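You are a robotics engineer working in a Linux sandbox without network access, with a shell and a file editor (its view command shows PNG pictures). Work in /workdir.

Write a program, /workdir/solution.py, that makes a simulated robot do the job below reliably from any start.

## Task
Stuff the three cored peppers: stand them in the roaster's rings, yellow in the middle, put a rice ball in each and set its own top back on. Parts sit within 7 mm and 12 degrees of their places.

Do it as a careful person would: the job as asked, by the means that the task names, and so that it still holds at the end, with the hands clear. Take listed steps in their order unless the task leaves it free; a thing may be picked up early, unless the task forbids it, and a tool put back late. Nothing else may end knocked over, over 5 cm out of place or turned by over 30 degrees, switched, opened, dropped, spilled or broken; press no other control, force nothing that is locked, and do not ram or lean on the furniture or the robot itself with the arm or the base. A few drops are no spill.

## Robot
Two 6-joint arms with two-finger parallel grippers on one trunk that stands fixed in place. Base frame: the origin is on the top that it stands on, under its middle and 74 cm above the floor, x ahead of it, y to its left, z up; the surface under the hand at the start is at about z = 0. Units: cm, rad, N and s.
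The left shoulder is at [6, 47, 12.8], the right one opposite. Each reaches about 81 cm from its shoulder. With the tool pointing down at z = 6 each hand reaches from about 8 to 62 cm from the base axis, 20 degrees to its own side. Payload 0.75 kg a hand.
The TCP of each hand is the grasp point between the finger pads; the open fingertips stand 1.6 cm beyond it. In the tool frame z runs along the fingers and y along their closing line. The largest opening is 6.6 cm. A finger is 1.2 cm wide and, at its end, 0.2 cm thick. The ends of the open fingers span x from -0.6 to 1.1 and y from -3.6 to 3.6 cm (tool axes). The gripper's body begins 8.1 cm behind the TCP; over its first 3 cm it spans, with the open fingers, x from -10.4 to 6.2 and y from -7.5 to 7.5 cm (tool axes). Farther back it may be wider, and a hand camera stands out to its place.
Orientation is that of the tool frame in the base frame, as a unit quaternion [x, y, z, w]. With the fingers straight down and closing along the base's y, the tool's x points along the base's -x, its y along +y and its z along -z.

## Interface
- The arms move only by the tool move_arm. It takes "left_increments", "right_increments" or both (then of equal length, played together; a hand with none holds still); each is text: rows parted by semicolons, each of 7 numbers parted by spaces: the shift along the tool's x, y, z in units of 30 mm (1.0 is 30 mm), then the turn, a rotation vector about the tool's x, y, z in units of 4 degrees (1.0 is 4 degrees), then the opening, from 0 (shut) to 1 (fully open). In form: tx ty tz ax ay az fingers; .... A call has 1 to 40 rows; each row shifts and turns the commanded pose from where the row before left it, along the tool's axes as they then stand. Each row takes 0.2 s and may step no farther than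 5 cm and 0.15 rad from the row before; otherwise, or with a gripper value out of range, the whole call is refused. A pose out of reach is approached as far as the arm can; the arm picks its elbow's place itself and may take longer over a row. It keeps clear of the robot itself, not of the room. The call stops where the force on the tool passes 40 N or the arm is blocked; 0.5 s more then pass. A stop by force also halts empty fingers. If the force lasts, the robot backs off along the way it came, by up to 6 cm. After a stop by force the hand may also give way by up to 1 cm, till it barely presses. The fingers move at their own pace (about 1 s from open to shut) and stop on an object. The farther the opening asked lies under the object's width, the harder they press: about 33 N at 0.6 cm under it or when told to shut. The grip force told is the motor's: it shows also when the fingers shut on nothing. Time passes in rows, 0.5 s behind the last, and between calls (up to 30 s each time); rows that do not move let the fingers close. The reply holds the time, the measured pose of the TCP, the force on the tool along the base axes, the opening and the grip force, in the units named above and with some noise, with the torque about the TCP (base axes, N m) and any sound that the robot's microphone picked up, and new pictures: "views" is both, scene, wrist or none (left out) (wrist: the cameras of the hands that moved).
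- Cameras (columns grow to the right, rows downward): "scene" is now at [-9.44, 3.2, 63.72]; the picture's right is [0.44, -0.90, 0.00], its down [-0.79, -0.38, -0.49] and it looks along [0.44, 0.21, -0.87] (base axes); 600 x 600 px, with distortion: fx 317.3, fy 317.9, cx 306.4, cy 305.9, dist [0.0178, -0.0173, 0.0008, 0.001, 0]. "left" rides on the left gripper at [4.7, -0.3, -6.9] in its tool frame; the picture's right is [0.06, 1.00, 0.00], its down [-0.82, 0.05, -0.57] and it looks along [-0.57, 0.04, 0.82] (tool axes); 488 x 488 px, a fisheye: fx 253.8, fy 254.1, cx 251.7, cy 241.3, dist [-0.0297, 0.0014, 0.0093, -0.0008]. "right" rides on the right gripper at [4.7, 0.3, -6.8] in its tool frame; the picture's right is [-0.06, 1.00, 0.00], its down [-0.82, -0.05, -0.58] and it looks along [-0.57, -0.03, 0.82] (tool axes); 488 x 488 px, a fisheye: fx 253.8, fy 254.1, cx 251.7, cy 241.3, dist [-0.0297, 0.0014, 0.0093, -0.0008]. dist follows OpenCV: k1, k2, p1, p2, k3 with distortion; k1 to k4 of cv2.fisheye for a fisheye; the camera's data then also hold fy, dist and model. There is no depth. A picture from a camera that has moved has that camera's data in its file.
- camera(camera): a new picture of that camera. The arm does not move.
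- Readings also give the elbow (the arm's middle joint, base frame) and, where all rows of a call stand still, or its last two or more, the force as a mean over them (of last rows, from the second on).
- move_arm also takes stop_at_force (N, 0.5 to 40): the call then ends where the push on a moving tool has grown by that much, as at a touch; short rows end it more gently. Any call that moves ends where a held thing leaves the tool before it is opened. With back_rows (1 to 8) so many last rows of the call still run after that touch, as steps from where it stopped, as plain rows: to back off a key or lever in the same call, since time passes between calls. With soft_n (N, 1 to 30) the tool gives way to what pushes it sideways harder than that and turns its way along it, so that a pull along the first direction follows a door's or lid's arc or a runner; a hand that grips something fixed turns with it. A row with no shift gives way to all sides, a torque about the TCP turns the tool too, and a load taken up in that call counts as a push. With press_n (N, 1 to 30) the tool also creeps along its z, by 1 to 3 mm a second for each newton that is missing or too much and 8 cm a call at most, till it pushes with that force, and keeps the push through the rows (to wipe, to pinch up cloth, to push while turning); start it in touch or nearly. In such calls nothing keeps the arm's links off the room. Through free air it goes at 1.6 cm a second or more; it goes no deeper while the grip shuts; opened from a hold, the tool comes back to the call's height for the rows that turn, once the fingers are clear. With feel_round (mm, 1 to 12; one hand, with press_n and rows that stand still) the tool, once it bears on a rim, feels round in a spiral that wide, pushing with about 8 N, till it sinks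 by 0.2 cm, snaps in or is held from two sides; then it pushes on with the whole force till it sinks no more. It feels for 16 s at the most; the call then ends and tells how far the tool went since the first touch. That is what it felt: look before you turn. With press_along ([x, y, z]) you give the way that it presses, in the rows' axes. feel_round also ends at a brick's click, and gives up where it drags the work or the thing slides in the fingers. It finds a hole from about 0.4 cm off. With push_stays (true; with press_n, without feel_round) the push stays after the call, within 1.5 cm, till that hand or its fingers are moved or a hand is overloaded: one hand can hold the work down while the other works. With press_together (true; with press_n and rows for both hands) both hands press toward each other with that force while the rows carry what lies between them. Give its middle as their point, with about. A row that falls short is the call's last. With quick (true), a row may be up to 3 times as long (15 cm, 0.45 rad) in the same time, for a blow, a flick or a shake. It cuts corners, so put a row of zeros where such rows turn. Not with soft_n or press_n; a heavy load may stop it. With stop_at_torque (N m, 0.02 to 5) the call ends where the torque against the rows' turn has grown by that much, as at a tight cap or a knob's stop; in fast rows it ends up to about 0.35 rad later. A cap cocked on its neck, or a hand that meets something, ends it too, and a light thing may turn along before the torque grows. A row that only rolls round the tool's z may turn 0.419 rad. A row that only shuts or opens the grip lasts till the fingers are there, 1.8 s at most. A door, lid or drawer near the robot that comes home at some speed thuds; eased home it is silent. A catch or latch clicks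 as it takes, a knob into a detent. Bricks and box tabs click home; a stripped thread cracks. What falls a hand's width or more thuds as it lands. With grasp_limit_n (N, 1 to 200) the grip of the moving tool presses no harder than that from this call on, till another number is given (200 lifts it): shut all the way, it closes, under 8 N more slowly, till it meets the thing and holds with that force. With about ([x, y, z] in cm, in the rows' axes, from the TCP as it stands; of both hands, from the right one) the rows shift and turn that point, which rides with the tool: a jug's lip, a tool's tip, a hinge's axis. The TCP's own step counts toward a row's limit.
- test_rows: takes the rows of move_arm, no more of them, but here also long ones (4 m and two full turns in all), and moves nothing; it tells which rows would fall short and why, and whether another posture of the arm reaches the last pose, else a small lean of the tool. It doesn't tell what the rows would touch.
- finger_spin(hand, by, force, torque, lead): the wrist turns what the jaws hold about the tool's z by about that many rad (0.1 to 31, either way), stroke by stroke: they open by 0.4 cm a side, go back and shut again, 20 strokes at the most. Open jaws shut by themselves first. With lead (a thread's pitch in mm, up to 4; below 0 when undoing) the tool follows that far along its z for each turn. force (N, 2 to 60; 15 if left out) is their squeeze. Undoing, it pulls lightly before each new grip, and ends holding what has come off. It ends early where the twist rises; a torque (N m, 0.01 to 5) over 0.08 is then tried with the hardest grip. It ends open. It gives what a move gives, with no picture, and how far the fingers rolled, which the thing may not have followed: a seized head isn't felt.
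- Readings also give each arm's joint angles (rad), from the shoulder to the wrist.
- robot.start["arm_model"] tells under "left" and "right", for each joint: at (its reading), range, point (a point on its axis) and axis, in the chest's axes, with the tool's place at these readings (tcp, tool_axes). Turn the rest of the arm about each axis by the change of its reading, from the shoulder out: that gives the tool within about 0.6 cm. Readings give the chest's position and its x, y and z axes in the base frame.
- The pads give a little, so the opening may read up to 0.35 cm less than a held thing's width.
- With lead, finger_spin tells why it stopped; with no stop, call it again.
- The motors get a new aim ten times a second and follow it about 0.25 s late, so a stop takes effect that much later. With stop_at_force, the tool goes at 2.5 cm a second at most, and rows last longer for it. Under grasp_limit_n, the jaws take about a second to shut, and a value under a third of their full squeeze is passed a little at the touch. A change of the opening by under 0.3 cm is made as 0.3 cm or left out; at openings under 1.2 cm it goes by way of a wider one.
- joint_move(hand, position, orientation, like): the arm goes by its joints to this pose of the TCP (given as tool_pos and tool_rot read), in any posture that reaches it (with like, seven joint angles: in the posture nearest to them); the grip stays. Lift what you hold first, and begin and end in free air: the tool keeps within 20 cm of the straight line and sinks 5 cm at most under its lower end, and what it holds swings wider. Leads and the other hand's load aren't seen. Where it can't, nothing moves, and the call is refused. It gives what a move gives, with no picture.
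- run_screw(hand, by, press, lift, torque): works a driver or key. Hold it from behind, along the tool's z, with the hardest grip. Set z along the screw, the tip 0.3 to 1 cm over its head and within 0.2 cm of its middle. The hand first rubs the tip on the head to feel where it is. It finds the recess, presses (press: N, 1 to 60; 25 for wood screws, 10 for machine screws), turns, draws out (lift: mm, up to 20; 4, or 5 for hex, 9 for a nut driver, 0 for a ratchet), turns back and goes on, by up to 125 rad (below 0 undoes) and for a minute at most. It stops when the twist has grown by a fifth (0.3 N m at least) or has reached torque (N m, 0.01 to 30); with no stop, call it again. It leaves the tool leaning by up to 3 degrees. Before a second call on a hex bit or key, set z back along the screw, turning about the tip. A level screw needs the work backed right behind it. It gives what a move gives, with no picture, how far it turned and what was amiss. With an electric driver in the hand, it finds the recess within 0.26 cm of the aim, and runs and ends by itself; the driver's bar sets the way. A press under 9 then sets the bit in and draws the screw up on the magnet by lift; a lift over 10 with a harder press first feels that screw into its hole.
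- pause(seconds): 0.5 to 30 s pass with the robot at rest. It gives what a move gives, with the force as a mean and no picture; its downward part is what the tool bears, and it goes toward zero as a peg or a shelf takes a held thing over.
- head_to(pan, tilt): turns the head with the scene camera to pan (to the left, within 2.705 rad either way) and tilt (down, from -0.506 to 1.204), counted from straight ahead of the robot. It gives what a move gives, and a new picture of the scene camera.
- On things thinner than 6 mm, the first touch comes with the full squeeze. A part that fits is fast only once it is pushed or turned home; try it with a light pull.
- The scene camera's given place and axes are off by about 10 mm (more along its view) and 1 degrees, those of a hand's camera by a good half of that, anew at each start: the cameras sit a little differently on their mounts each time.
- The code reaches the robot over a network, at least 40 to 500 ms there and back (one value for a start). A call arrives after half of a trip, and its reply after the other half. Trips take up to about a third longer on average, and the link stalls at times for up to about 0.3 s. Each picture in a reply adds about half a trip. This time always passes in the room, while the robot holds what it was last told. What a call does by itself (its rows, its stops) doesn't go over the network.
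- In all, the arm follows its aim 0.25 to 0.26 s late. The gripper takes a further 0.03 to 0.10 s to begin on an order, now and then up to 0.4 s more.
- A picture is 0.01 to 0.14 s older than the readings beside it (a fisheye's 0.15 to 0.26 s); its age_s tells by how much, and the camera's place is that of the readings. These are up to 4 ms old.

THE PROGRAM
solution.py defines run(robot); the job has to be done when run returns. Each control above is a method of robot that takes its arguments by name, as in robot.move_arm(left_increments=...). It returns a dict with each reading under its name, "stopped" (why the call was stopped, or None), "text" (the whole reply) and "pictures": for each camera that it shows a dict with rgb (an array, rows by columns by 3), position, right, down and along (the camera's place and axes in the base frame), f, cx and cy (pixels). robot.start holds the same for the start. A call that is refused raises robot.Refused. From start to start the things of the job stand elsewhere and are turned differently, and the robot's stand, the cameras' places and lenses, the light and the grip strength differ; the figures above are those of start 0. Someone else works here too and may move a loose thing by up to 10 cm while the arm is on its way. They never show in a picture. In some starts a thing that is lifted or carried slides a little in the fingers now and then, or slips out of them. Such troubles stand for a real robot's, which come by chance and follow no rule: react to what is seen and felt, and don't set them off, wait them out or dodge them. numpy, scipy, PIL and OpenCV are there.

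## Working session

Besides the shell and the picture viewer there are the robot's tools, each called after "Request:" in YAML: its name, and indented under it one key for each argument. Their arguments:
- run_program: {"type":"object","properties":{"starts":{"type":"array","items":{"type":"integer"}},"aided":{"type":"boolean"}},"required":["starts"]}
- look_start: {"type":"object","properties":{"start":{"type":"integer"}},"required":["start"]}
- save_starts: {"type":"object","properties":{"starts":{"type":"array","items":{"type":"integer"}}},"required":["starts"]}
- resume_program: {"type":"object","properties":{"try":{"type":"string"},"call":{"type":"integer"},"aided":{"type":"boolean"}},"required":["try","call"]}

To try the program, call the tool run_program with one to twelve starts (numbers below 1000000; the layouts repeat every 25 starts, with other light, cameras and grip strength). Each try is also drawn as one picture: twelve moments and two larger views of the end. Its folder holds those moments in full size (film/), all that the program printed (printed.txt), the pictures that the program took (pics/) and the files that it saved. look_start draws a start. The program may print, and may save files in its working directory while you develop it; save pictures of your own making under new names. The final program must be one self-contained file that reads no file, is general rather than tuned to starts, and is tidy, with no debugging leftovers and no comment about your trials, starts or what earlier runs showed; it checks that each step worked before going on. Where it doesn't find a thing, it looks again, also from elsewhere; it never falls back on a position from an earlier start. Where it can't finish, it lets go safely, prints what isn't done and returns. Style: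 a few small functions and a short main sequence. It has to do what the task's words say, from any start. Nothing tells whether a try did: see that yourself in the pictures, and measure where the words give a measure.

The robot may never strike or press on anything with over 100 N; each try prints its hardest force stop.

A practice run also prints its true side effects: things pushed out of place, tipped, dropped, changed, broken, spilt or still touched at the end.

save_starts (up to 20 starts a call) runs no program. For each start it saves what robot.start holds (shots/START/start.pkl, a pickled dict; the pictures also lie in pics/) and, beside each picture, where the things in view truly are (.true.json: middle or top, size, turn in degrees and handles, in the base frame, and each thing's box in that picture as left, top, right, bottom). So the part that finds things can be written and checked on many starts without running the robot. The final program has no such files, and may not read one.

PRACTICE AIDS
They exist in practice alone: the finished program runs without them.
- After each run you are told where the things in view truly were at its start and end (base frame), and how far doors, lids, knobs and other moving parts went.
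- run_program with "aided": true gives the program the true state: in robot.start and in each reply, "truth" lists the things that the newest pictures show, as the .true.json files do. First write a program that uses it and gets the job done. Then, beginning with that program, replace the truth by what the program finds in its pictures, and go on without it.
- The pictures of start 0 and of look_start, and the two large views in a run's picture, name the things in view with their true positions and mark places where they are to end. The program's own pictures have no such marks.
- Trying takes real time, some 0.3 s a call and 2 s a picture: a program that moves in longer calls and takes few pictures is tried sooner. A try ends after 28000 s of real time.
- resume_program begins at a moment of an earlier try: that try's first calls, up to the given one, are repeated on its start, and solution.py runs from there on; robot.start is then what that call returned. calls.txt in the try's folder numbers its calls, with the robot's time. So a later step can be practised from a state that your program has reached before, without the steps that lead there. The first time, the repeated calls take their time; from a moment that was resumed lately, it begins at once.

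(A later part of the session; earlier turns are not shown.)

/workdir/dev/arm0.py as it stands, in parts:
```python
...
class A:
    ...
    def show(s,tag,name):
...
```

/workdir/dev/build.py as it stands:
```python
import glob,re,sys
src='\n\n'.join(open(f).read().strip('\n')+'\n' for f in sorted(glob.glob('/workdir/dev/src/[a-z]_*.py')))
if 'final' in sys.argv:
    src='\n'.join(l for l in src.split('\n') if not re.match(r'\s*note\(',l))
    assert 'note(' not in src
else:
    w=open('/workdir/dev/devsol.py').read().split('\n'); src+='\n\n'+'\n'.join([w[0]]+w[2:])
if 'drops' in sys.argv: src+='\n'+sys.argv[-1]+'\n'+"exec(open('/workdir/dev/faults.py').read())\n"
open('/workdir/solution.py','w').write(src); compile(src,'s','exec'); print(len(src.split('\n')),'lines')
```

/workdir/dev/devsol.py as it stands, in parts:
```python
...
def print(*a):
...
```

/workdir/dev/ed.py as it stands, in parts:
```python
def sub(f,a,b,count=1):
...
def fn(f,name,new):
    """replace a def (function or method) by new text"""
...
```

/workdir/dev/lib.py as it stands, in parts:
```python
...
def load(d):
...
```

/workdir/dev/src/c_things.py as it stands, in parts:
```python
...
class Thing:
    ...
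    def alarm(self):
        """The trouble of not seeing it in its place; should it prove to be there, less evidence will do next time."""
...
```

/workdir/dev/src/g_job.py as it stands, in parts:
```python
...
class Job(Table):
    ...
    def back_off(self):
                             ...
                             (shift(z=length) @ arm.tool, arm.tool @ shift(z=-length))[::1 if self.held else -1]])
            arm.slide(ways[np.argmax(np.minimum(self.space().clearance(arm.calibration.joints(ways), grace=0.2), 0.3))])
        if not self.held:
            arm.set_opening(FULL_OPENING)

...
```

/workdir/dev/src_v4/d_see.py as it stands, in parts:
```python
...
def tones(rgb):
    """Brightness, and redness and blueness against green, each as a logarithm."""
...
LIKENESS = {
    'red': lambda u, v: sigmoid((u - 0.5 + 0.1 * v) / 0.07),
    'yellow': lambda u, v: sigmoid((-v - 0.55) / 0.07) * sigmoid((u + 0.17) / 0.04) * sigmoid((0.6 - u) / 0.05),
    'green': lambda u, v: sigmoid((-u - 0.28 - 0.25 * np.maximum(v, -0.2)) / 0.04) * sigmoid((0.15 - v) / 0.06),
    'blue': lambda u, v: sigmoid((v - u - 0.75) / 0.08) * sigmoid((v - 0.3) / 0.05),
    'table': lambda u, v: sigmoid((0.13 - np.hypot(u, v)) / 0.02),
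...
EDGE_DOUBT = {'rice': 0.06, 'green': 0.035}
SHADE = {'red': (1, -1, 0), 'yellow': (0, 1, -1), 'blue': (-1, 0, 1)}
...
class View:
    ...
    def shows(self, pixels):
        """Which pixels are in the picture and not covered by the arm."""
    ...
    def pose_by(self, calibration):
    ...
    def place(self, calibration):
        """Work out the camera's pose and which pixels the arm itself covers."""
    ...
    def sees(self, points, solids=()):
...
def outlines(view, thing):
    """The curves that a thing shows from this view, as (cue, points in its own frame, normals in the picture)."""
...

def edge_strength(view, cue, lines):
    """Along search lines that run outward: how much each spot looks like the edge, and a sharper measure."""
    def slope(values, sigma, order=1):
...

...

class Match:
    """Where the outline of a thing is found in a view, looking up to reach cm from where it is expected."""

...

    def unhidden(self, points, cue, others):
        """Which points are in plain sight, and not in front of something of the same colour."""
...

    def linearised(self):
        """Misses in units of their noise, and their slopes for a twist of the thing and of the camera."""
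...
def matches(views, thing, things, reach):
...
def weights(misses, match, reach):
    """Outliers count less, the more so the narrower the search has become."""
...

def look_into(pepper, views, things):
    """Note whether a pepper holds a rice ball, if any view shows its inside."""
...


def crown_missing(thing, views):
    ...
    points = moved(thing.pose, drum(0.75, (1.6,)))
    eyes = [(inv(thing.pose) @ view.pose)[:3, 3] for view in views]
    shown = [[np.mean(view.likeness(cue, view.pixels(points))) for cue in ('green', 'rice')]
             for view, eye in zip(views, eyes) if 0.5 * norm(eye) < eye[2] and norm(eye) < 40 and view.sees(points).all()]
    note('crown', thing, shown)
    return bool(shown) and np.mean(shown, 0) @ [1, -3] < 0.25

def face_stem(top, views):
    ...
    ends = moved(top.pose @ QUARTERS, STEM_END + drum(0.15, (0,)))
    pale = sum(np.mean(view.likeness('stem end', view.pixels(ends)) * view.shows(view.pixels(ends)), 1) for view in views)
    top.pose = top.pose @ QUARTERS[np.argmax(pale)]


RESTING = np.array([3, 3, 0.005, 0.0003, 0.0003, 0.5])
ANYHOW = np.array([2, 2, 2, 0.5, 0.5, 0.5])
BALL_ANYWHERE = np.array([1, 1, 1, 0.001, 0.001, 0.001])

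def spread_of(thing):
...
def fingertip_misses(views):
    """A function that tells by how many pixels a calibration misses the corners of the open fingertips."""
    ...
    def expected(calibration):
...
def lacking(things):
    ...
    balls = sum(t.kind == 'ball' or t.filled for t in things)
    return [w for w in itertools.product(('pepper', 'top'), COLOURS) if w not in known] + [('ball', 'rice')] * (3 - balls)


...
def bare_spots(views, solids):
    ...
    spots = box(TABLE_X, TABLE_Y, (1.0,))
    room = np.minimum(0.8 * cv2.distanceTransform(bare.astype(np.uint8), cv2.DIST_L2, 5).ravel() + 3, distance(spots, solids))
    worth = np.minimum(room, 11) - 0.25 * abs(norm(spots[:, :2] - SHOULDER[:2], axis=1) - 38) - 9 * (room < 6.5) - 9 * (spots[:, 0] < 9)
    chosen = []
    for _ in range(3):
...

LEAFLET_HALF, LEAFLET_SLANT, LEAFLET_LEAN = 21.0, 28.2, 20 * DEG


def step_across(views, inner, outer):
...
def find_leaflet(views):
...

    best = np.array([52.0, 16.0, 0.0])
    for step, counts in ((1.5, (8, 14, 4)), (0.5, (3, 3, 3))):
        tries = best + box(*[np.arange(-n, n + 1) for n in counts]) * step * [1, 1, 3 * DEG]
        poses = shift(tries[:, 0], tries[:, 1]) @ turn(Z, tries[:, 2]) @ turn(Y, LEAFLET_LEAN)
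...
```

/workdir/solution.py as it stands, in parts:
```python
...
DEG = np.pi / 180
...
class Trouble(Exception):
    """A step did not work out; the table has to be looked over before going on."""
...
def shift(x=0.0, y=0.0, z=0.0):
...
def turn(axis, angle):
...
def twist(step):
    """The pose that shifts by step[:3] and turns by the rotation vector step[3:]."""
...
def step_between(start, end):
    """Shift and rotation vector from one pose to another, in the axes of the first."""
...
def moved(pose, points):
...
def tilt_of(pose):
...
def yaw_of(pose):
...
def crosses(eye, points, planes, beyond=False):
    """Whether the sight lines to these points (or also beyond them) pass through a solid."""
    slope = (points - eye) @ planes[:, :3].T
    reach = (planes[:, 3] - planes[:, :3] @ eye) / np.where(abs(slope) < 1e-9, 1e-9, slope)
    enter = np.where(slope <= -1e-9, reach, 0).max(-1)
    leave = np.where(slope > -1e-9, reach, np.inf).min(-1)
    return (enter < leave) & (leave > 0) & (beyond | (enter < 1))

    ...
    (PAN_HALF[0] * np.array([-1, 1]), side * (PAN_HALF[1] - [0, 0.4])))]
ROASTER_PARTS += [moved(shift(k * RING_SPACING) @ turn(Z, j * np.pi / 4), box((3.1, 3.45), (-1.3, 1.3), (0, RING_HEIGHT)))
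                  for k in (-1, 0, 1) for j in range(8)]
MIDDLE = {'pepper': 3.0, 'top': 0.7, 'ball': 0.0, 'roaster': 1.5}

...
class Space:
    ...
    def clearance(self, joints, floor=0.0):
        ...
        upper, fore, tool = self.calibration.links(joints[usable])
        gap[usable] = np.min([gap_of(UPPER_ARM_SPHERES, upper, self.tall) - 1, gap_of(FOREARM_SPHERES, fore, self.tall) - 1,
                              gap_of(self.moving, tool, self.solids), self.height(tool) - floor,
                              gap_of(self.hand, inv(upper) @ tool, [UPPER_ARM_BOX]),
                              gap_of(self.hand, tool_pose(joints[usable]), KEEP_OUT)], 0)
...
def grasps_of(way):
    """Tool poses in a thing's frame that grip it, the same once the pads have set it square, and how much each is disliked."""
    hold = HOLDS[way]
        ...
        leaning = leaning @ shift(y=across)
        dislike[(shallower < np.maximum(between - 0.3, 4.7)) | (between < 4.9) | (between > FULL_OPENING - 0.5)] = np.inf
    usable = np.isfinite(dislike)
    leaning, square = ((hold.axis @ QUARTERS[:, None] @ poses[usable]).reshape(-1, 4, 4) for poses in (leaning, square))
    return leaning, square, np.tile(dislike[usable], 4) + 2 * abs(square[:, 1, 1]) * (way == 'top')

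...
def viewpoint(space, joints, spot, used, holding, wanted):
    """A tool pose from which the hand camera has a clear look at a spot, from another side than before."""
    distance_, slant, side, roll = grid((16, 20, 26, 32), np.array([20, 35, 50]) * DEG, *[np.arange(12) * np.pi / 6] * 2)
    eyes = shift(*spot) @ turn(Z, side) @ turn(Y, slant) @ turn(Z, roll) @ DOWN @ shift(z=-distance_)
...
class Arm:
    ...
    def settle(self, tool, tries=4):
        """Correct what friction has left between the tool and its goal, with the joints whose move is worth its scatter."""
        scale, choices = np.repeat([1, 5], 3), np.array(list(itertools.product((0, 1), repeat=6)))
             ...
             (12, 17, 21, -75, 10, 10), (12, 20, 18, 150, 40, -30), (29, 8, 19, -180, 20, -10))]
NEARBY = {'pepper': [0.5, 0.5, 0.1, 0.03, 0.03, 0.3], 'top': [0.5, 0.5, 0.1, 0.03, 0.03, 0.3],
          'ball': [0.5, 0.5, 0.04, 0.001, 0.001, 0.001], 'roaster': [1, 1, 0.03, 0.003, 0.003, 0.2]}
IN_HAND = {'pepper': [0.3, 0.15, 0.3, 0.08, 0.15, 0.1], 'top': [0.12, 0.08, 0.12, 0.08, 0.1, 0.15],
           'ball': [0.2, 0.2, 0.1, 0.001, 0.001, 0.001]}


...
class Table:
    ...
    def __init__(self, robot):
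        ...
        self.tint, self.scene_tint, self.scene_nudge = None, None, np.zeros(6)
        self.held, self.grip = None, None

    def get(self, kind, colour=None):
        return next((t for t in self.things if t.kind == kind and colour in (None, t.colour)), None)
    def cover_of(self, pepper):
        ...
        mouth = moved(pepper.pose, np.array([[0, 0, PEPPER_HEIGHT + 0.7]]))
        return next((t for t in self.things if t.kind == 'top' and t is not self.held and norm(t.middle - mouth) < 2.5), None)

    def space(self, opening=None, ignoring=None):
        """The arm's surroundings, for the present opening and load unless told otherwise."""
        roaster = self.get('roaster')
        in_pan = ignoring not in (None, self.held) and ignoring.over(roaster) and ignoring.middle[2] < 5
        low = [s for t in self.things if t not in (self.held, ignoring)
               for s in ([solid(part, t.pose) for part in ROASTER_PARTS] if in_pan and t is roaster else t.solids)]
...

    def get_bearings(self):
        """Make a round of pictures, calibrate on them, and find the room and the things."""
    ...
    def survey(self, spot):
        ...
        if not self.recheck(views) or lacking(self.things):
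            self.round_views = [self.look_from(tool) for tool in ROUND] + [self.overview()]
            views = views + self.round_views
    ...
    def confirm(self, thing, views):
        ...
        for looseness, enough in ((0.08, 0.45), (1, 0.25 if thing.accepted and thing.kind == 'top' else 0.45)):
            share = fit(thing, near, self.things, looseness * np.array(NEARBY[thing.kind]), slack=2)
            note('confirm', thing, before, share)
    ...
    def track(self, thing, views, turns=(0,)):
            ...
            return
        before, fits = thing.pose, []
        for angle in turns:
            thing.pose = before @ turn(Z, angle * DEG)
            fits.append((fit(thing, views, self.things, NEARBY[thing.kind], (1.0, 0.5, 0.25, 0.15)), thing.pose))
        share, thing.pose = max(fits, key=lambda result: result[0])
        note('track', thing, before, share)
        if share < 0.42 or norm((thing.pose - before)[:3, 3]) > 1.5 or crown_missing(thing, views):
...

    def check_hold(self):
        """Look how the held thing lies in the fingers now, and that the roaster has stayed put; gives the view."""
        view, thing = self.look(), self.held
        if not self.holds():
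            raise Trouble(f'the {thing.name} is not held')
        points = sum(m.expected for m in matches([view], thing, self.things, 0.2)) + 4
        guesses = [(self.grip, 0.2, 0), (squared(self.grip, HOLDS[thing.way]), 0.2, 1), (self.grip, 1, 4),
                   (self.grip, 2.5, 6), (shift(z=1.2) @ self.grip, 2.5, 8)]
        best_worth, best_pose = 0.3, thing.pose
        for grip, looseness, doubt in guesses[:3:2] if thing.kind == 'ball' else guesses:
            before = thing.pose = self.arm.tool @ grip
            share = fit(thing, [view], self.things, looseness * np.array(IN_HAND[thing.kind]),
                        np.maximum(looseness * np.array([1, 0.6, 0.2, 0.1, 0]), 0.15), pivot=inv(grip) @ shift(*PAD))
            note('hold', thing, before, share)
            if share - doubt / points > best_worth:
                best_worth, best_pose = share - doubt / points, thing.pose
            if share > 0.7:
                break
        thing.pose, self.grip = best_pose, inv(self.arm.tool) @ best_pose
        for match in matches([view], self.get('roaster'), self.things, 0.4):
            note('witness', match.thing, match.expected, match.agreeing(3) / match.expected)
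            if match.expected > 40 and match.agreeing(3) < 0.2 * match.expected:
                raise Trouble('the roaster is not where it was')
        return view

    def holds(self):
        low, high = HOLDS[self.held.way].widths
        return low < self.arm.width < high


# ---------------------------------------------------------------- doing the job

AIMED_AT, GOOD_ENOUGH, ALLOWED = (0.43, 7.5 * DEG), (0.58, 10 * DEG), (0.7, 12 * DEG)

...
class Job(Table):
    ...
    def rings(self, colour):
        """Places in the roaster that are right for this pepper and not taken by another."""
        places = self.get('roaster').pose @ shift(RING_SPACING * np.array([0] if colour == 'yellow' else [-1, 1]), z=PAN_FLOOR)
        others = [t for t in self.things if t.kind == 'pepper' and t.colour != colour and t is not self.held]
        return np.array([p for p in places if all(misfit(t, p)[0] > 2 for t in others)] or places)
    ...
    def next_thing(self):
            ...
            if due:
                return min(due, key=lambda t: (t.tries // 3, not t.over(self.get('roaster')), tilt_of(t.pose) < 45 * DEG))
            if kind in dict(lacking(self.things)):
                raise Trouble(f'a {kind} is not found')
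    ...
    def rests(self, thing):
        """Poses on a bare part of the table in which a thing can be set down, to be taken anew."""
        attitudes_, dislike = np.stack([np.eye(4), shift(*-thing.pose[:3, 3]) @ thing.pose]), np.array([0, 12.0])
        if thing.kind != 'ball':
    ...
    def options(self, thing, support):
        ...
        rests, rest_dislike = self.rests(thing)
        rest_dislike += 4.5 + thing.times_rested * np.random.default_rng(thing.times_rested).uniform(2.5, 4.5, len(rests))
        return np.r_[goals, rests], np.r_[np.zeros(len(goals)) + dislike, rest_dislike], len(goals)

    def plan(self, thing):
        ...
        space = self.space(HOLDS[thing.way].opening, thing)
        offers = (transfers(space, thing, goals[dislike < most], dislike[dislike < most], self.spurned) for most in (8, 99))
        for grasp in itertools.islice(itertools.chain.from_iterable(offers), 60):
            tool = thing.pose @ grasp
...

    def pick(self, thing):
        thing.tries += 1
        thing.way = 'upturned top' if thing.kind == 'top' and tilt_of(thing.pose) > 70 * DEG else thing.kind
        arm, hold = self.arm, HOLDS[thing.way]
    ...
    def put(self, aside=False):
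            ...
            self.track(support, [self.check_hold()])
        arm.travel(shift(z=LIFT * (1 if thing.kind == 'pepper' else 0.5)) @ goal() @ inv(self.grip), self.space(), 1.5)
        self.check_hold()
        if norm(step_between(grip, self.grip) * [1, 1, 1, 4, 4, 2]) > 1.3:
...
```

```bash
cd /workdir/dev; cp -r src src_v5; cat > /tmp/e.py <<'EOF'
import sys; sys.path.insert(0,'/workdir/dev')
from ed import *
sub('g_job',"        self.held, self.grip = None, None\n\n    def get","        self.held, self.grip, self.rounds = None, None, 0\n\n    def get")
fn('g_job','get_bearings','''
    def next_round(self):
        """The poses for a round of pictures, a little different each time."""
        self.rounds += 1
        return shift(z=1.2 * ((self.rounds - 1) % 3)) @ ROUND

    def get_bearings(self):
        """Make a round of pictures, calibrate on them, and find the room and the things."""
        shots = []
        for tool in self.next_round():
            self.arm.travel(tool, self.space())
            shots.append((self.arm.picture(), self.arm.joints, self.arm.width))
        self.tint = table_colour([picture for picture, _, _ in shots])
        views = [View(picture, self.tint, joints, width, self.arm.calibration) for picture, joints, width in shots]
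        views.append(self.overview())
        roaster = sight_roaster(views)
        calibration = calibrate(self.arm.calibration, views, [roaster], (4, 4, 3, 2, 1, 0.5))
        room = find_room(views)
        calibration = calibrate(calibration, views, search_all(views, [roaster], room, slack=4), (2, 1.2, 0.6, 0.3))
        things = search_all(views, [roaster], room)
        calibration = calibrate(calibration, views, things, (0.4, 0.2, 0.15))
        enough = max(0.55 - 0.05 * self.rounds, 0.35)
        if len(things) < 6 or min(agreement(views, things), agreement(views[:-1], [roaster])) < enough:
            raise Trouble('the pictures of the round do not agree')
        self.arm.calibration, self.scene_nudge = calibration, views[-1].nudge
        self.things, self.room, self.round_views = things, find_room(views), views
        self.clear_up_doubts(views)
''')
sub('g_job',"[self.look_from(tool) for tool in ROUND]","[self.look_from(tool) for tool in self.next_round()]")
sub('g_job',"""        before, fits = thing.pose, []
        for angle in turns:
            thing.pose = before @ turn(Z, angle * DEG)
            fits.append((fit(thing, views, self.things, NEARBY[thing.kind], (1.0, 0.5, 0.25, 0.15)), thing.pose))
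""","""        before, fits = thing.pose, []
        spread = NEARBY[thing.kind] * [1, 1, 1, 1, 1, 0.07 if thing.accepted else 1]
        for angle in turns:
            thing.pose = before @ turn(Z, angle * DEG)
            fits.append((fit(thing, views, self.things, spread, (1.0, 0.5, 0.25, 0.15)), thing.pose))
""")
sub('g_job',"""NEARBY = {'pepper': [0.5, 0.5, 0.1, 0.03, 0.03, 0.3], 'top': [0.5, 0.5, 0.1, 0.03, 0.03, 0.3],
          'ball': [0.5, 0.5, 0.04, 0.001, 0.001, 0.001], 'roaster': [1, 1, 0.03, 0.003, 0.003, 0.2]}
IN_HAND = {'pepper': [0.3, 0.15, 0.3, 0.08, 0.15, 0.1], 'top': [0.12, 0.08, 0.12, 0.08, 0.1, 0.15],
           'ball': [0.2, 0.2, 0.1, 0.001, 0.001, 0.001]}
""","""# How far a thing may be from where it is expected (shift and turn), at rest and between the fingers.
NEARBY = {'pepper': np.array([0.5, 0.5, 0.1, 0.03, 0.03, 0.3]), 'top': np.array([0.5, 0.5, 0.1, 0.03, 0.03, 0.3]),
          'ball': np.array([0.5, 0.5, 0.04, 1e-3, 1e-3, 1e-3]), 'roaster': np.array([1, 1, 0.03, 0.003, 0.003, 0.2])}
IN_HAND = {'pepper': np.array([0.3, 0.15, 0.3, 0.08, 0.15, 0.1]), 'top': np.array([0.12, 0.08, 0.12, 0.08, 0.1, 0.15]),
           'ball': np.array([0.2, 0.2, 0.1, 1e-3, 1e-3, 1e-3])}
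""")
sub('g_job',"looseness * np.array(NEARBY[thing.kind])","looseness * NEARBY[thing.kind]")
sub('g_job',"looseness * np.array(IN_HAND[thing.kind])","looseness * IN_HAND[thing.kind]")
sub('g_job',"        thing.tries += 1\n","        thing.tries, thing.accepted = thing.tries + 1, False\n")
sub('g_job',"attitudes_","lays",0)
sub('e_free',"distance_","away",0)
EOF
python /tmp/e.py; python build.py final; awk 'length>120{print FILENAME": "FNR": "length}' src/*.py; python -m pyflakes ../solution.py 2>&1 | head; python -m pycodestyle --version; python -m flake8 --version
```

```text
1708 lines
src/c_things.py: 45: 122
src/d_see.py: 319: 122
src/d_see.py: 334: 122
src/d_see.py: 342: 122
src/d_see.py: 391: 127
src/d_see.py: 514: 122
src/d_see.py: 543: 126
src/d_see.py: 544: 136
src/e_free.py: 28: 124
src/e_free.py: 85: 127
src/e_free.py: 102: 121
src/f_arm.py: 70: 131
src/f_arm.py: 73: 124
src/g_job.py: 39: 126
src/g_job.py: 258: 127
src/g_job.py: 290: 122
src/g_job.py: 323: 122
src/g_job.py: 330: 124
src/g_job.py: 382: 121
python3.13: No module named pyflakes
python3.13: No module named pycodestyle
python3.13: No module named flake8
```

```bash
cd /workdir/dev; cat > /tmp/e.py <<'EOF'
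import sys; sys.path.insert(0,'/workdir/dev')
from ed import *
sub('c_things',"""ROASTER_PARTS += [moved(shift(k * RING_SPACING) @ turn(Z, j * np.pi / 4), box((3.1, 3.45), (-1.3, 1.3), (0, RING_HEIGHT)))
                  for k in (-1, 0, 1) for j in range(8)]
""","""RING_PIECE = box((3.1, 3.45), (-1.3, 1.3), (0, RING_HEIGHT))
ROASTER_PARTS += [moved(shift(k * RING_SPACING) @ turn(Z, j * np.pi / 4), RING_PIECE)
                  for k in (-1, 0, 1) for j in range(8)]
""")
fn('d_see','look_into','''
def looks_down_on(view, pose, steepness, reach):
    """Whether a view is taken from within reach of a pose, and at least that steeply above it."""
    eye = (inv(pose) @ view.pose)[:3, 3]
    return steepness * norm(eye) < eye[2] and norm(eye) < reach


def look_into(pepper, views, things):
    """Note whether a pepper holds a rice ball, if any view shows its inside."""
    points = moved(pepper.pose, drum(0.9, (BALL_SEAT + 1.3,)))
    covers = [s for t in things if t.kind != 'roaster' and t is not pepper for s in t.solids]
    seat = pepper.pose @ shift(z=BALL_SEAT)
    shown = [np.mean(view.likeness('rice', pixels) * (1 - view.likeness(pepper.colour, pixels)))
             for view, pixels in ((view, view.pixels(points)) for view in views)
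             if looks_down_on(view, seat, 0.75, 32) and view.sees(points, covers).all()]
    note('into', pepper, shown)
    if shown:
        pepper.filled = bool(max(shown) > 0.3)
''')
sub('d_see',"""    eyes = [(inv(thing.pose) @ view.pose)[:3, 3] for view in views]
    shown = [[np.mean(view.likeness(cue, view.pixels(points))) for cue in ('green', 'rice')]
             for view, eye in zip(views, eyes) if 0.5 * norm(eye) < eye[2] and norm(eye) < 40 and view.sees(points).all()]
""","""    shown = [[np.mean(view.likeness(cue, view.pixels(points))) for cue in ('green', 'rice')]
             for view in views if looks_down_on(view, thing.pose, 0.5, 40) and view.sees(points).all()]
""")
sub('d_see',"""    pale = sum(np.mean(view.likeness('stem end', view.pixels(ends)) * view.shows(view.pixels(ends)), 1) for view in views)
""","""    pale = sum(np.mean(view.likeness('stem end', view.pixels(ends)) * view.shows(view.pixels(ends)), 1)
               for view in views)
""")
fn('d_see','calibrate','''
def resting_priors(things):
    """For each thing, the pose to hold it near and how loosely; what stands on the table is held to its top."""
    for thing in things:
        standing = abs(thing.pose[2, 3]) < 0.45 and tilt_of(thing.pose) < 5 * DEG
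        yield (shift(*thing.pose[:2, 3]) @ turn(Z, yaw_of(thing.pose)) if standing else thing.pose,
               STANDING if standing and thing.kind != 'roaster' else spread_of(thing))


def add_outlines(normal, pull, found, reach, things, views, levers):
    """Add the outlines' misses to normal equations for the calibration, then each thing, then each view."""
    size = len(Calibration.SPREAD)
    for match in found:
        misses, by_thing, by_camera = match.linearised()
        i, k = things.index(match.thing), views.index(match.view)
        slopes = np.c_[by_camera @ levers[k], by_thing, by_camera]
        columns = np.r_[:size, size + 6 * i + np.arange(6), size + 6 * (len(things) + k) + np.arange(6)]
        weighted = slopes.T * weights(misses, match, reach)
        normal[np.ix_(columns, columns)] += weighted @ slopes
        pull[columns] -= weighted @ misses


def calibrate(calibration, views, things, reaches):
    """Adjust the calibration, the things and (slightly) each view, till outlines and fingertips agree."""
    size, tips = len(Calibration.SPREAD), fingertip_misses(views)
    priors, spreads = zip(*resting_priors(things))
    play = [[0.04] * 3 + [0.0025] * 3 if view.on_hand else [1.2] * 3 + [0.02] * 3 for view in views]
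    stiffness = 1 / np.concatenate([Calibration.SPREAD, *spreads, *play]) ** 2
    for reach in reaches:
        found = [m for thing in things for m in matches(views, thing, things, reach)]
        probes = [Calibration(calibration.values + 1e-4 * e) for e in np.eye(size)]
        levers = [np.transpose([step_between(view.pose, view.pose_by(p)) for p in probes]) / 1e-4 for view in views]
        tip_slopes = np.array([tips(p) - tips(calibration) for p in probes]) / 1e-4
        for _ in range(3):
            homeward = [step_between(thing.pose, prior) for thing, prior in zip(things, priors)]
            normal = np.diag(stiffness)
            pull = stiffness * np.concatenate([-calibration.values, *homeward, *(-view.nudge for view in views)])
            weighted = tip_slopes * 2 / (1 + (tips(calibration) / 5) ** 2)
            normal[:size, :size] += weighted @ tip_slopes.T
            pull[:size] -= weighted @ tips(calibration)
            add_outlines(normal, pull, found, reach, things, views, levers)
            step = np.linalg.solve(normal, pull)
            calibration, changes = Calibration(calibration.values + step[:size]), step[size:].reshape(-1, 6)
            for thing, change in zip(things, changes):
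                thing.pose = thing.pose @ twist(change)
            for view, change in zip(views, changes[len(things):]):
                view.nudge = view.nudge + change
                view.place(calibration)
    return calibration
''')
sub('d_see',"ANYHOW = np.array([2, 2, 2, 0.5, 0.5, 0.5])\n","STANDING = np.array([3, 3, 0.03, 0.01, 0.01, 0.5])\nANYHOW = np.array([2, 2, 2, 0.5, 0.5, 0.5])\n")
sub('d_see',"RESTING = np.array([3, 3, 0.005","# How far a thing may be from a first guess (shift and turn).\nRESTING = np.array([3, 3, 0.005")
sub('d_see',"""    return [w for w in itertools.product(('pepper', 'top'), COLOURS) if w not in known] + [('ball', 'rice')] * (3 - balls)
""","""    parts = [part for part in itertools.product(('pepper', 'top'), COLOURS) if part not in known]
    return parts + [('ball', 'rice')] * (3 - balls)
""")
sub('d_see',"""    room = np.minimum(0.8 * cv2.distanceTransform(bare.astype(np.uint8), cv2.DIST_L2, 5).ravel() + 3, distance(spots, solids))
    worth = np.minimum(room, 11) - 0.25 * abs(norm(spots[:, :2] - SHOULDER[:2], axis=1) - 38) - 9 * (room < 6.5) - 9 * (spots[:, 0] < 9)
""","""    room = 0.8 * cv2.distanceTransform(bare.astype(np.uint8), cv2.DIST_L2, 5).ravel() + 3
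    room, reach = np.minimum(room, distance(spots, solids)), norm(spots[:, :2] - SHOULDER[:2], axis=1)
    worth = np.minimum(room, 11) - 0.25 * abs(reach - 38) - 9 * (room < 6.5) - 9 * (spots[:, 0] < 9)
""")
# Match
s=open('/workdir/dev/src/d_see.py').read()
a=s.index("class Match:"); b=s.index("    def unhidden(")
s=s[:a]+'''def edge_offsets(strength, sharp, normals, steps, reach, window):
    """Where on each search line the edge lies, given that the outline shifts as a whole, and which lines show one."""
    rows = np.arange(len(normals))
    shifts = np.stack(grid(*[np.linspace(-reach, reach, min(2 * reach + 1, 25))] * 2), 1)
    shifts = shifts[norm(shifts, axis=1) <= reach]
    along = np.rint(shifts @ normals.T).astype(int)
    support = gaussian_filter1d(strength, 1 + reach / 10, axis=1)[rows, along - steps[0]].sum(1)
    centre = along[np.argmax(support * (1 - 0.1 * (norm(shifts, axis=1) / reach) ** 2))]
    peak = np.argmax(strength * np.maximum(1 - ((steps - centre[:, None]) / (window + 1)) ** 4, 0), 1)
    good = strength[rows, peak] > 0.42
    peak = np.argmax(np.where(abs(steps - steps[peak, None]) <= 3, sharp, -np.inf), 1).clip(1, len(steps) - 2)
    a, b, c = (sharp[rows, peak + k] for k in (-1, 0, 1))
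    return steps[peak] + np.clip(0.5 * (a - c) / np.minimum(a - 2 * b + c, -1e-9), -1, 1), good


class Match:
    """Where the outline of a thing is found in a view, looking up to reach cm from where it is expected."""

    def __init__(self, view, thing, others, reach):
        self.view, self.thing = view, thing
        self.points, self.normals, self.found, self.expected = np.zeros((0, 3)), np.zeros((0, 2)), np.zeros((0, 2)), 0
        offset = (view.inverse @ [*thing.middle, 1])[:3]
        if offset[2] < (0.1 if thing.kind == 'roaster' else 0.35) * norm(offset):
            return
        self.scale = view.picture['f'] / norm(offset)
        self.noise = 0.45 + self.scale * EDGE_DOUBT.get(thing.colour, 0.012)
        stride = max(0.5, 0.033 * self.scale)
        reach = max(int(reach * self.scale / stride), 4)
        window = 4 + reach // 5
        steps = np.arange(-reach - window - 24, reach + window + 25)
        curves = list(self.scan(others, stride * steps))
        if curves:
            points, normals, pixels, strength, sharp = map(np.concatenate, zip(*curves))
            offsets, good = edge_offsets(strength, sharp, normals, steps, reach, window)
            self.points, self.normals, self.expected = points[good], normals[good], len(points)
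            self.found = (pixels + stride * offsets[:, None] * normals)[good]

    def scan(self, others, offsets):
        """For each curve in sight: its points, normals and pixels, and the edge strengths on lines across it."""
        for cue, points, normals in outlines(self.view, self.thing):
            keep = self.unhidden(moved(self.thing.pose, points), cue, others)
            if keep.sum() >= 6:
                pixels = self.view.pixels(moved(self.thing.pose, points[keep]))
                lines = pixels[:, None] + offsets[:, None] * normals[keep, None]
                strength, sharp = edge_strength(self.view, cue, lines)
                yield points[keep], normals[keep], pixels, np.clip(strength, 0, 1) * self.view.shows(lines), sharp

'''+s[b:]
a=s.index("def edge_strength("); b=s.index("def edge_offsets(")
s=s[:a]+'''def slope(values, sigma):
    return gaussian_filter1d(values, sigma, axis=1, order=1)


def smoothed(values, sigma):
    return gaussian_filter1d(values, sigma, axis=1)


def edge_strength(view, cue, lines):
    """Along search lines that run outward: how much each spot looks like the edge, and a sharper measure."""
    rgb = view.rgb(lines)
    brightness, u, v = tones(rgb)
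    if cue == 'wire':
        strength = 70 * gaussian_filter1d(v - u, 3, axis=1, order=2)
        return strength, strength
    if cue == 'hollow':
        return 14 * slope(brightness, 2), slope(brightness, 1.5)
    if cue in SHADE:
        likeness = LIKENESS[cue](u, v)
        strength = -7.5 * slope(likeness, 3)
        if cue == 'yellow':  # its skin pales toward the outline
            inside = np.max([np.roll(smoothed(likeness, 1.5), k, 1) for k in (4, 9, 15)], 0)
            strength = np.maximum(strength, -7.5 * slope(sigmoid((-v - 0.27) / 0.05), 3) * inside)
        return strength, -slope(rgb @ SHADE[cue], 1.5)
    # Grains are patchy and green skin mirrors the table: take the best edge just beyond where they show.
    if cue == 'rice':
        contrast = 14 * norm(slope(np.stack([0.35 * brightness, 2 * u, 2 * v], -1), 2.5), axis=2)
        likeness = smoothed(view.likeness(cue, lines), 5)
        inside = 0.3 + 0.7 * np.max([np.roll(likeness, k, 1) for k in (6, 14, 22)], 0)
        return 1.3 * contrast / (contrast + 0.5) * inside * (1 - np.roll(likeness, -10, 1)), contrast
    change, likeness = norm(slope(rgb, 1.8), axis=2), smoothed(LIKENESS[cue](u, v), 1.5)
    contrast = 18 * change / (smoothed(rgb, 4).mean(2) + 8)
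    inside = np.max([np.roll(likeness, k, 1) * (1 - k / 70) for k in (4, 9, 15, 22)], 0)
    return 1.5 * contrast / (contrast + 0.7) * inside * (1 - np.roll(likeness, -4, 1)), change


'''+s[b:]
open('/workdir/dev/src/d_see.py','w').write(s)
sub('a_geom',"""    slope = (points - eye) @ planes[:, :3].T
    reach = (planes[:, 3] - planes[:, :3] @ eye) / np.where(abs(slope) < 1e-9, 1e-9, slope)
    enter = np.where(slope <= -1e-9, reach, 0).max(-1)
    leave = np.where(slope > -1e-9, reach, np.inf).min(-1)
""","""    rate = (points - eye) @ planes[:, :3].T
    reach = (planes[:, 3] - planes[:, :3] @ eye) / np.where(abs(rate) < 1e-9, 1e-9, rate)
    enter = np.where(rate <= -1e-9, reach, 0).max(-1)
    leave = np.where(rate > -1e-9, reach, np.inf).min(-1)
""")
sub('d_see',"""    best = np.array([52.0, 16.0, 0.0])
    for step, counts in ((1.5, (8, 14, 4)), (0.5, (3, 3, 3))):
""","""    best = LEAFLET_SEARCH_MIDDLE
    for step, counts in ((1.5, (8, 14, 4)), (0.5, (3, 3, 3))):
""")
sub('d_see',"LEAFLET_HALF, LEAFLET_SLANT, LEAFLET_LEAN = 21.0, 28.2, 20 * DEG\n","LEAFLET_HALF, LEAFLET_SLANT, LEAFLET_LEAN = 21.0, 28.2, 20 * DEG\nLEAFLET_SEARCH_MIDDLE = np.array([52.0, 16.0, 0.0])\n")
sub('e_free',"""        gap[usable] = np.min([gap_of(UPPER_ARM_SPHERES, upper, self.tall) - 1, gap_of(FOREARM_SPHERES, fore, self.tall) - 1,
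""","""        gap[usable] = np.min([gap_of(UPPER_ARM_SPHERES, upper, self.tall) - 1,
                              gap_of(FOREARM_SPHERES, fore, self.tall) - 1,
""")
sub('e_free','''"""Tool poses in a thing's frame that grip it, the same once the pads have set it square, and how much each is disliked."""''','''"""Tool poses in a thing's frame that grip it, the same once the pads have set it square, and their dislike."""''')
sub('e_free',"""    leaning, square = ((hold.axis @ QUARTERS[:, None] @ poses[usable]).reshape(-1, 4, 4) for poses in (leaning, square))
""","""    leaning, square = ((hold.axis @ QUARTERS[:, None] @ p[usable]).reshape(-1, 4, 4) for p in (leaning, square))
""")
sub('f_arm','''"""Correct what friction has left between the tool and its goal, with the joints whose move is worth its scatter."""''','''"""Correct what friction has left between tool and goal, with the joints whose move is worth its scatter."""''')
sub('g_job',"""        return next((t for t in self.things if t.kind == 'top' and t is not self.held and norm(t.middle - mouth) < 2.5), None)
""","""        tops = [t for t in self.things if t.kind == 'top' and t is not self.held]
        return next((top for top in tops if norm(top.middle - mouth) < 2.5), None)
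""")
sub('g_job',"""        places = self.get('roaster').pose @ shift(RING_SPACING * np.array([0] if colour == 'yellow' else [-1, 1]), z=PAN_FLOOR)
""","""        along = RING_SPACING * np.array([0] if colour == 'yellow' else [-1, 1])
        places = self.get('roaster').pose @ shift(along, z=PAN_FLOOR)
""")
sub('g_job',"""                return min(due, key=lambda t: (t.tries // 3, not t.over(self.get('roaster')), tilt_of(t.pose) < 45 * DEG))
""","""                roaster = self.get('roaster')
                return min(due, key=lambda t: (t.tries // 3, not t.over(roaster), tilt_of(t.pose) < 45 * DEG))
""")
sub('g_job',"""        rest_dislike += 4.5 + thing.times_rested * np.random.default_rng(thing.times_rested).uniform(2.5, 4.5, len(rests))
""","""        variety = np.random.default_rng(thing.times_rested).uniform(2.5, 4.5, len(rests))
        rest_dislike += 4.5 + thing.times_rested * variety
""")
sub('g_job',"""        offers = (transfers(space, thing, goals[dislike < most], dislike[dislike < most], self.spurned) for most in (8, 99))
""","""        offers = (transfers(space, thing, goals[some], dislike[some], self.spurned)
                  for some in (dislike < 8, dislike < 99))
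""")
sub('g_job',"""        arm.travel(shift(z=LIFT * (1 if thing.kind == 'pepper' else 0.5)) @ goal() @ inv(self.grip), self.space(), 1.5)
""","""        arm.travel(shift(z=LIFT if thing.kind == 'pepper' else LIFT / 2) @ goal() @ inv(self.grip), self.space(), 1.5)
""")
sub('g_job',"""            arm.slide(ways[np.argmax(np.minimum(self.space().clearance(arm.calibration.joints(ways), grace=0.2), 0.3))])
""","""            free = self.space().clearance(arm.calibration.joints(ways), grace=0.2)
            arm.slide(ways[np.argmax(np.minimum(free, 0.3))])
""")
EOF
python /tmp/e.py; python build.py final; awk 'length>120{print FILENAME": "FNR": "length}' ../solution.py; cat z1.py; cat common.py | head -40
```

```text
1747 lines
../solution.py: 1054: 121
../solution.py: 1620: 121
# full get_bearings pipeline on cached rounds, optional extra blur
from rnd import *
blur=float(sys.argv[1]); part=int(sys.argv[2]) if len(sys.argv)>2 else None
for k,f in enumerate(ROUNDS):
    if part is not None and k%2!=part: continue
    t0=time.time(); V,S0,st,balls=round_of(f,blur,False); r=sight_roaster(V)
    c=calibrate(Calibration(),V,[r],(4,4,3,2,1,.5)); room=find_room(V)
    S=search_all(V,[r],room,4); n1=len(S); c=calibrate(c,V,S,(2,1.2,.6,.3)); S=search_all(V,[r],room); c=calibrate(c,V,S,(.4,.2,.15))
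    be=[float(round(min(norm((t.middle-b)[:2]) for b in balls),1)) for t in S if t.kind=='ball']
    print(f.split('/')[-1][:-4],n1,len(S),lacking(S),f'ag {agreement(V,S):.2f} {agreement(V[:-1],[r]):.2f} balls',be,'filled',sum(t.filled for t in S),f'{time.time()-t0:.0f}s',flush=True)
import json,pickle,numpy as np,cv2,itertools
from scipy.spatial.transform import Rotation as R
from scipy.optimize import least_squares
def camR(p): 
    M=np.array([p['right'],p['down'],p['along']],float).T
    u,s,vt=np.linalg.svd(M); return u@vt
def proj(p,X,Rm=None,t=None):
    Rm=camR(p) if Rm is None else Rm; t=np.array(p['position']) if t is None else t
    c=(np.asarray(X,float)-t)@Rm; k=p['dist']
    if p['model']=='fisheye':
        r=np.hypot(c[...,0],c[...,1]); th=np.arctan2(r,c[...,2]); t2=th*th
        d=th*(1+t2*(k[0]+t2*(k[1]+t2*(k[2]+t2*k[3]))))/np.maximum(r,1e-9)
        x,y=c[...,0]*d,c[...,1]*d
    else:
        a,b=c[...,0]/c[...,2],c[...,1]/c[...,2]; r2=a*a+b*b
        g=1+r2*(k[0]+r2*(k[1]+r2*k[4]))
        x=a*g+2*k[2]*a*b+k[3]*(r2+2*a*a); y=b*g+k[2]*(r2+2*b*b)+2*k[3]*a*b
    return np.stack([p['f']*x+p['cx'],p['fy']*y+p['cy']],-1)
def corners(t):
    s=np.array(list(itertools.product([-.5,.5],repeat=3)))*t['size']
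    return s@R.from_euler('z',t['yaw'],degrees=True).as_matrix().T+t['centre']
def truecam(p,things,names=None):
    T=[t for t in things if 'box' in t and t['tilt']==0 and 'leaflet' not in t['name']]
    R0=camR(p);t0=np.array(p['position'],float)
    def res(x):
        Rm=R0@R.from_rotvec(x[:3]).as_matrix(); o=[]
        for t in T:
            uv=proj(p,corners(t),Rm,t0+x[3:]); b=np.r_[uv.min(0),uv.max(0)]-t['box']
            o.append(b)
        return np.concatenate(o)
    s=least_squares(res,np.zeros(6),loss='soft_l1',f_scale=1)
    return R0@R.from_rotvec(s.x[:3]).as_matrix(),t0+s.x[3:],res(s.x).reshape(-1,4),T
```

```bash
cd /workdir/dev; cat > /tmp/e.py <<'EOF'
import sys; sys.path.insert(0,'/workdir/dev')
from ed import *
fn('g_job','check_hold','''
    def check_hold(self):
        """Look how the held thing lies in the fingers now, and that the roaster has stayed put; gives the view."""
        view = self.look()
        if not self.holds():
            raise Trouble(f'the {self.held.name} is not held')
        self.measure_grip(view)
        roaster = self.get('roaster')
        for match in matches([view], roaster, self.things, 0.4):
            note('witness', match.thing, match.expected, match.agreeing(3) / match.expected)
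            if match.expected > 40 and match.agreeing(3) < 0.3 * roaster.strictness * match.expected:
                raise roaster.alarm()
        return view

    def measure_grip(self, view):
        """Fit the held thing, first as it was gripped, then as if it had squared up or slid."""
        thing = self.held
        points = sum(m.expected for m in matches([view], thing, self.things, 0.2)) + 4
        guesses = [(self.grip, 0.2, 0), (squared(self.grip, HOLDS[thing.way]), 0.2, 1), (self.grip, 1, 4),
                   (self.grip, 2.5, 6), (shift(z=1.2) @ self.grip, 2.5, 8)]
        best_worth, best_pose = 0.3, thing.pose
        for grip, looseness, doubt in guesses[:3:2] if thing.kind == 'ball' else guesses:
            thing.pose = self.arm.tool @ grip
            reaches = np.maximum(looseness * np.array([1, 0.6, 0.2, 0.1, 0]), 0.15)
            share = fit(thing, [view], self.things, looseness * IN_HAND[thing.kind], reaches,
                        pivot=inv(grip) @ shift(*PAD))
            note('hold', thing, self.arm.tool @ grip, share)
            if share - doubt / points > best_worth:
                best_worth, best_pose = share - doubt / points, thing.pose
            if share > 0.7:
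                break
        thing.pose, self.grip = best_pose, inv(self.arm.tool) @ best_pose
''')
fn('g_job','put','''
    def carry(self, goal, support):
        """Bring the held thing over its goal, measuring on the way what it goes onto."""
        thing, grip = self.held, self.grip
        if support:
            self.go_to_sight(goal())
            self.track(support, [self.check_hold()])
        above = shift(z=LIFT if thing.kind == 'pepper' else LIFT / 2)
        self.arm.travel(above @ goal() @ inv(self.grip), self.space(), 1.5)
        self.check_hold()
        if norm(step_between(grip, self.grip) * [1, 1, 1, 4, 4, 2]) > 1.3:
            raise Trouble(f'the {thing.name} has slid in the fingers')

    def lower(self, goal):
        """Ease the held thing down, with a last look at it just above its goal."""
        tool = shift(z=0.7) @ goal @ inv(self.grip)
        self.arm.slide(tool)
        self.arm.settle(tool)
        self.check_hold()
        self.arm.settle(shift(z=0.08) @ goal @ inv(self.grip), 2)
        note('put', self.held, goal, step_between(self.arm.tool @ self.grip, goal))

    def put(self, aside=False):
        """Set the held thing at its place, or else on a bare part of the table, and see how it sits."""
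        arm, thing = self.arm, self.held
        goal, support = self.choose(None if aside else self.support(thing))
        self.carry(goal, support)
        self.lower(goal())
        arm.set_opening(arm.width + (0.7 if thing.kind == 'ball' else 1.4))
        thing.pose, self.held = goal(), None
        thing.times_rested += not support
        if support and thing.kind == 'ball':
            self.things.remove(thing)
        arm.slide(arm.tool @ shift(z=-BACK_OFF))
        arm.set_opening(FULL_OPENING)
        self.inspect(thing, support)
''')
sub('g_job',"    def pick(self, thing):\n",'    def pick(self, thing):\n        """Take a thing gently, lift it and see that it is held."""\n')
sub('e_free',"""        dislike[(shallower < np.maximum(between - 0.3, 4.7)) | (between < 4.9) | (between > FULL_OPENING - 0.5)] = np.inf
""","""        insecure = (shallower < np.maximum(between - 0.3, 4.7)) | (between < 4.9)
        dislike[insecure | (between > FULL_OPENING - 0.5)] = np.inf
""")
EOF
python /tmp/e.py; python build.py final; awk 'length>120{print FILENAME": "FNR": "length": "$0}' ../solution.py; cat lib.py rnd.py; ls rounds | head -3
```

```text
1767 lines
../solution.py: 1629: 121:         return (lambda: self.goals(thing, support)[0][best], support) if best < at_place else (lambda: goals[best], None)
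import pickle,glob,time,sys
for f in sorted(glob.glob('/workdir/dev/src/[a-z]_*.py')): exec(compile(open(f).read(),f,'exec'))
np.set_printoptions(precision=2,suppress=True,linewidth=200)
SURVEYS=sorted(glob.glob('/workdir/runs/00[89]_start*'),key=lambda s:int(s.split('start')[1]))
def jo(r): return np.delete(r['left_joint angles'],2)
def load(d):
    L=pickle.load(open(d+'/log.pkl','rb')); H=[l[1] for l in L if l[0]=='hand']; S=L[-1][1]; c=Calibration()
    tb=table_colour([h['pictures']['left'] for h in H]); V=[View(h['pictures']['left'],tb,jo(h),h['left_grip_width'],c) for h in H]
    p=S['pictures']['scene']; V.append(View(p,table_colour([p]),jo(H[-1]),6.6,c))
    T={}
    for l in L:
        for t in l[1].get('truth',[]): T[t['name'],tuple(t['centre'])]=t
    return V,list(T.values())
def truething(t):
    n=t['name']; P=shift(*t['centre'][:2],t['foot_top_z'][0])@turn(Z,t['yaw']*DEG)
    if n=='pepper roaster': return Thing('roaster','blue',P)
    if n.startswith('cored'): return Thing('pepper',n.split()[1],P)
    if n.endswith('pepper top'): return Thing('top',n.split()[0],P)
    if n=='rice ball': return Thing('ball','rice',shift(*t['centre']))
def draw(v,things,k=1.5,reach=.15):
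    im=v.picture['rgb'][...,::-1].astype(np.float32)*1.3; im[...,0]+=50*(v.free<128); im=cv2.resize(im.clip(0,255).astype(np.uint8),None,fx=k,fy=k,interpolation=cv2.INTER_CUBIC)
    for t in things:
        if (v.inverse@t.pose)[2,3]>1:
          for _,p,_ in outlines(v,t):
            for q in v.pixels(moved(t.pose,p)): cv2.circle(im,tuple(((q+.5)*k).clip(-99,9999).astype(int)),1,(255,255,255),-1)
        for m in matches([v],t,things,reach):
            for q in m.found: cv2.circle(im,tuple(((q+.5)*k).astype(int)),1,(255,0,255),-1)
    return im
def gauge(A,B):
    a,b=A[:,:2]-A[:,:2].mean(0),B[:,:2]-B[:,:2].mean(0); th=np.arctan2((a[:,0]*b[:,1]-a[:,1]*b[:,0]).sum(),(a*b).sum())
    return shift(*B[:,:2].mean(0))@turn(Z,th)@shift(*-A[:,:2].mean(0))
def solved(s):
    d=[x for x in SURVEYS if x.endswith(f'start{s}')][0]; V,T=load(d); cv,S,N=pickle.load(open('/workdir/dev/cal.pkl','rb'))[d]; c=Calibration(cv)
    for v,n in zip(V,N): v.nudge=n; v.place(c)
    return V,T,c,[Thing(*x) for x in S]
def crop(v,t,S,size=200):
    q=v.pixels(t.middle[None])[0]; k=size/(7.5 if t.kind!='ball' else 5.5)/(v.picture['f']/norm(v.eye-t.middle)); A=np.array([[k,0,size/2-k*q[0]],[0,k,size/2-k*q[1]]])
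    im=cv2.warpAffine(cv2.convertScaleAbs(v.picture['rgb'][...,::-1],alpha=1.4),A,(size,size),flags=cv2.INTER_CUBIC)
    for _,p,_ in outlines(v,t):
        for q in v.pixels(moved(t.pose,p)): cv2.circle(im,tuple((A@[*q,1]).round().clip(-99,999).astype(int)),1,(255,255,255),-1)
    for m in matches([v],t,S,.15):
        for q in m.found: cv2.circle(im,tuple((A@[*q,1]).round().astype(int)),1,(255,0,255),-1)
    return im
def note(*a): pass
import atexit,resource; atexit.register(lambda: sys.stderr.write(f'[{resource.getrusage(0).ru_maxrss//1000} MB]\n') if resource.getrusage(0).ru_maxrss>3e5 or 'MEM' in __import__('os').environ else 0)
import lib
from lib import *
lib.note=lambda *a:0
ROUNDS=sorted(glob.glob('/workdir/dev/rounds/*.pkl'))
def round_of(f,blur=0,cal=True):
    shots,sc,st,T=pickle.load(open(f,'rb')); c=Calibration(st['cal']) if cal else Calibration(); rng=np.random.default_rng(0)
    if blur:
        for p,_,_ in shots: p['rgb']=(cv2.GaussianBlur(p['rgb'].astype(np.float32),(0,0),blur)+rng.normal(0,2,p['rgb'].shape)).clip(0,255).astype(np.uint8)
    look=lib.Optics([p for p,_,_ in shots]) if hasattr(lib,'Optics') else table_colour([p for p,_,_ in shots])
    V=[View(p,look,q,w,c) for p,q,w in shots]; v=View(sc,lib.Optics([sc]) if hasattr(lib,'Optics') else table_colour([sc]),shots[-1][1],6.6,c)
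    if cal: v.nudge=st['scene_nudge']; v.place(c)
    S=[Thing(*x) for x in st['things']]; TT=[truething(t) for t in T if truething(t)]
    pairs=[(s,t) for s in S for t in TT if s.name==t.name and s.kind!='ball' and tilt_of(s.pose)<.2 and norm((s.pose-t.pose)[:2,3])<3]
    G=gauge(np.array([t.pose[:3,3] for s,t in pairs]),np.array([s.pose[:3,3] for s,t in pairs]))
    balls=[(G@t.pose)[:3,3] for t in TT if t.kind=='ball']
    return V+[v],S,st,balls
017_start10.pkl
017_start11.pkl
017_start13.pkl
```

```bash
cd /workdir/dev; export OMP_NUM_THREADS=1 OPENBLAS_NUM_THREADS=1; cat > /tmp/e.py <<'EOF'
import sys; sys.path.insert(0,'/workdir/dev')
from ed import *
sub('g_job',"""        return (lambda: self.goals(thing, support)[0][best], support) if best < at_place else (lambda: goals[best], None)
""","""        if best < at_place:
            return lambda: self.goals(thing, support)[0][best], support
        return lambda: goals[best], None
""")
EOF
python /tmp/e.py
cat > reg.py <<'EOF'
import sys,glob,pickle,numpy as np
out=[]
for d in ('src_v5','src'):
    g={'note':lambda *a:0}
    for f in sorted(glob.glob(f'/workdir/dev/{d}/[a-z]_*.py')): exec(compile(open(f).read(),f,'exec'),g)
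    shots,sc,st,T=pickle.load(open(sorted(glob.glob('rounds/*.pkl'))[int(sys.argv[1])],'rb')); c=g['Calibration']()
    tint=g['table_colour']([p for p,_,_ in shots]); V=[g['View'](p,tint,q,w,c) for p,q,w in shots]+[g['View'](sc,g['table_colour']([sc]),shots[-1][1],6.6,c)]
    r=g['sight_roaster'](V); c=g['calibrate'](c,V,[r],(4,4,3,2,1,.5)); room=g['find_room'](V)
    c=g['calibrate'](c,V,g['search_all'](V,[r],room,4),(2,1.2,.6,.3)); S=g['search_all'](V,[r],room); c=g['calibrate'](c,V,S,(.4,.2,.15))
    out.append(np.concatenate([c.values]+[t.pose.ravel() for t in S]+[np.ravel(g['bare_spots'](V,room))]))
print(len(out[0]),len(out[1]),abs(out[0]-out[1]).max())
EOF
python reg.py 0 & python reg.py 7; wait; python build.py
python - <<'EOF'
import ast,re
src='\n'.join(l for f in sorted(__import__('glob').glob('/workdir/dev/src/[a-z]_*.py')) for l in open(f).read().split('\n') if not re.match(r'\s*note\(',l))
t=ast.parse(src); names={}
for n in ast.walk(t):
    if isinstance(n,(ast.FunctionDef,ast.ClassDef)): names[n.name]=n.end_lineno-n.lineno
for n in t.body:
    if isinstance(n,ast.Assign):
        for x in ast.walk(n.targets[0]):
            if isinstance(x,ast.Name): names[x.id]=0
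print('unused',[k for k in names if len(re.findall(r'\b'+k+r'\b',src))<2]); print(sorted(((v,k) for k,v in names.items() if v>20),reverse=True))
for n in ast.walk(t):
    if isinstance(n,ast.FunctionDef):
        st={x.id for x in ast.walk(n) if isinstance(x,ast.Name) and isinstance(x.ctx,ast.Store)}|{a.arg for a in n.args.args}; ld={x.id for x in ast.walk(n) if isinstance(x,ast.Name) and isinstance(x.ctx,ast.Load)}
        if st-ld-{'_','self'}: print(n.name,st-ld-{'_','self'})
EOF
```

```text
227 227 0.0
227 227 0.0
1812 lines
unused []
[(225, 'Job'), (209, 'Table'), (110, 'Arm'), (64, 'View'), (54, 'Match'), (47, 'Space'), (29, 'Calibration'), (28, 'Thing'), (26, 'calibrate'), (25, 'work'), (25, 'edge_strength'), (22, 'route'), (22, 'grasps_of'), (21, 'pick')]
```

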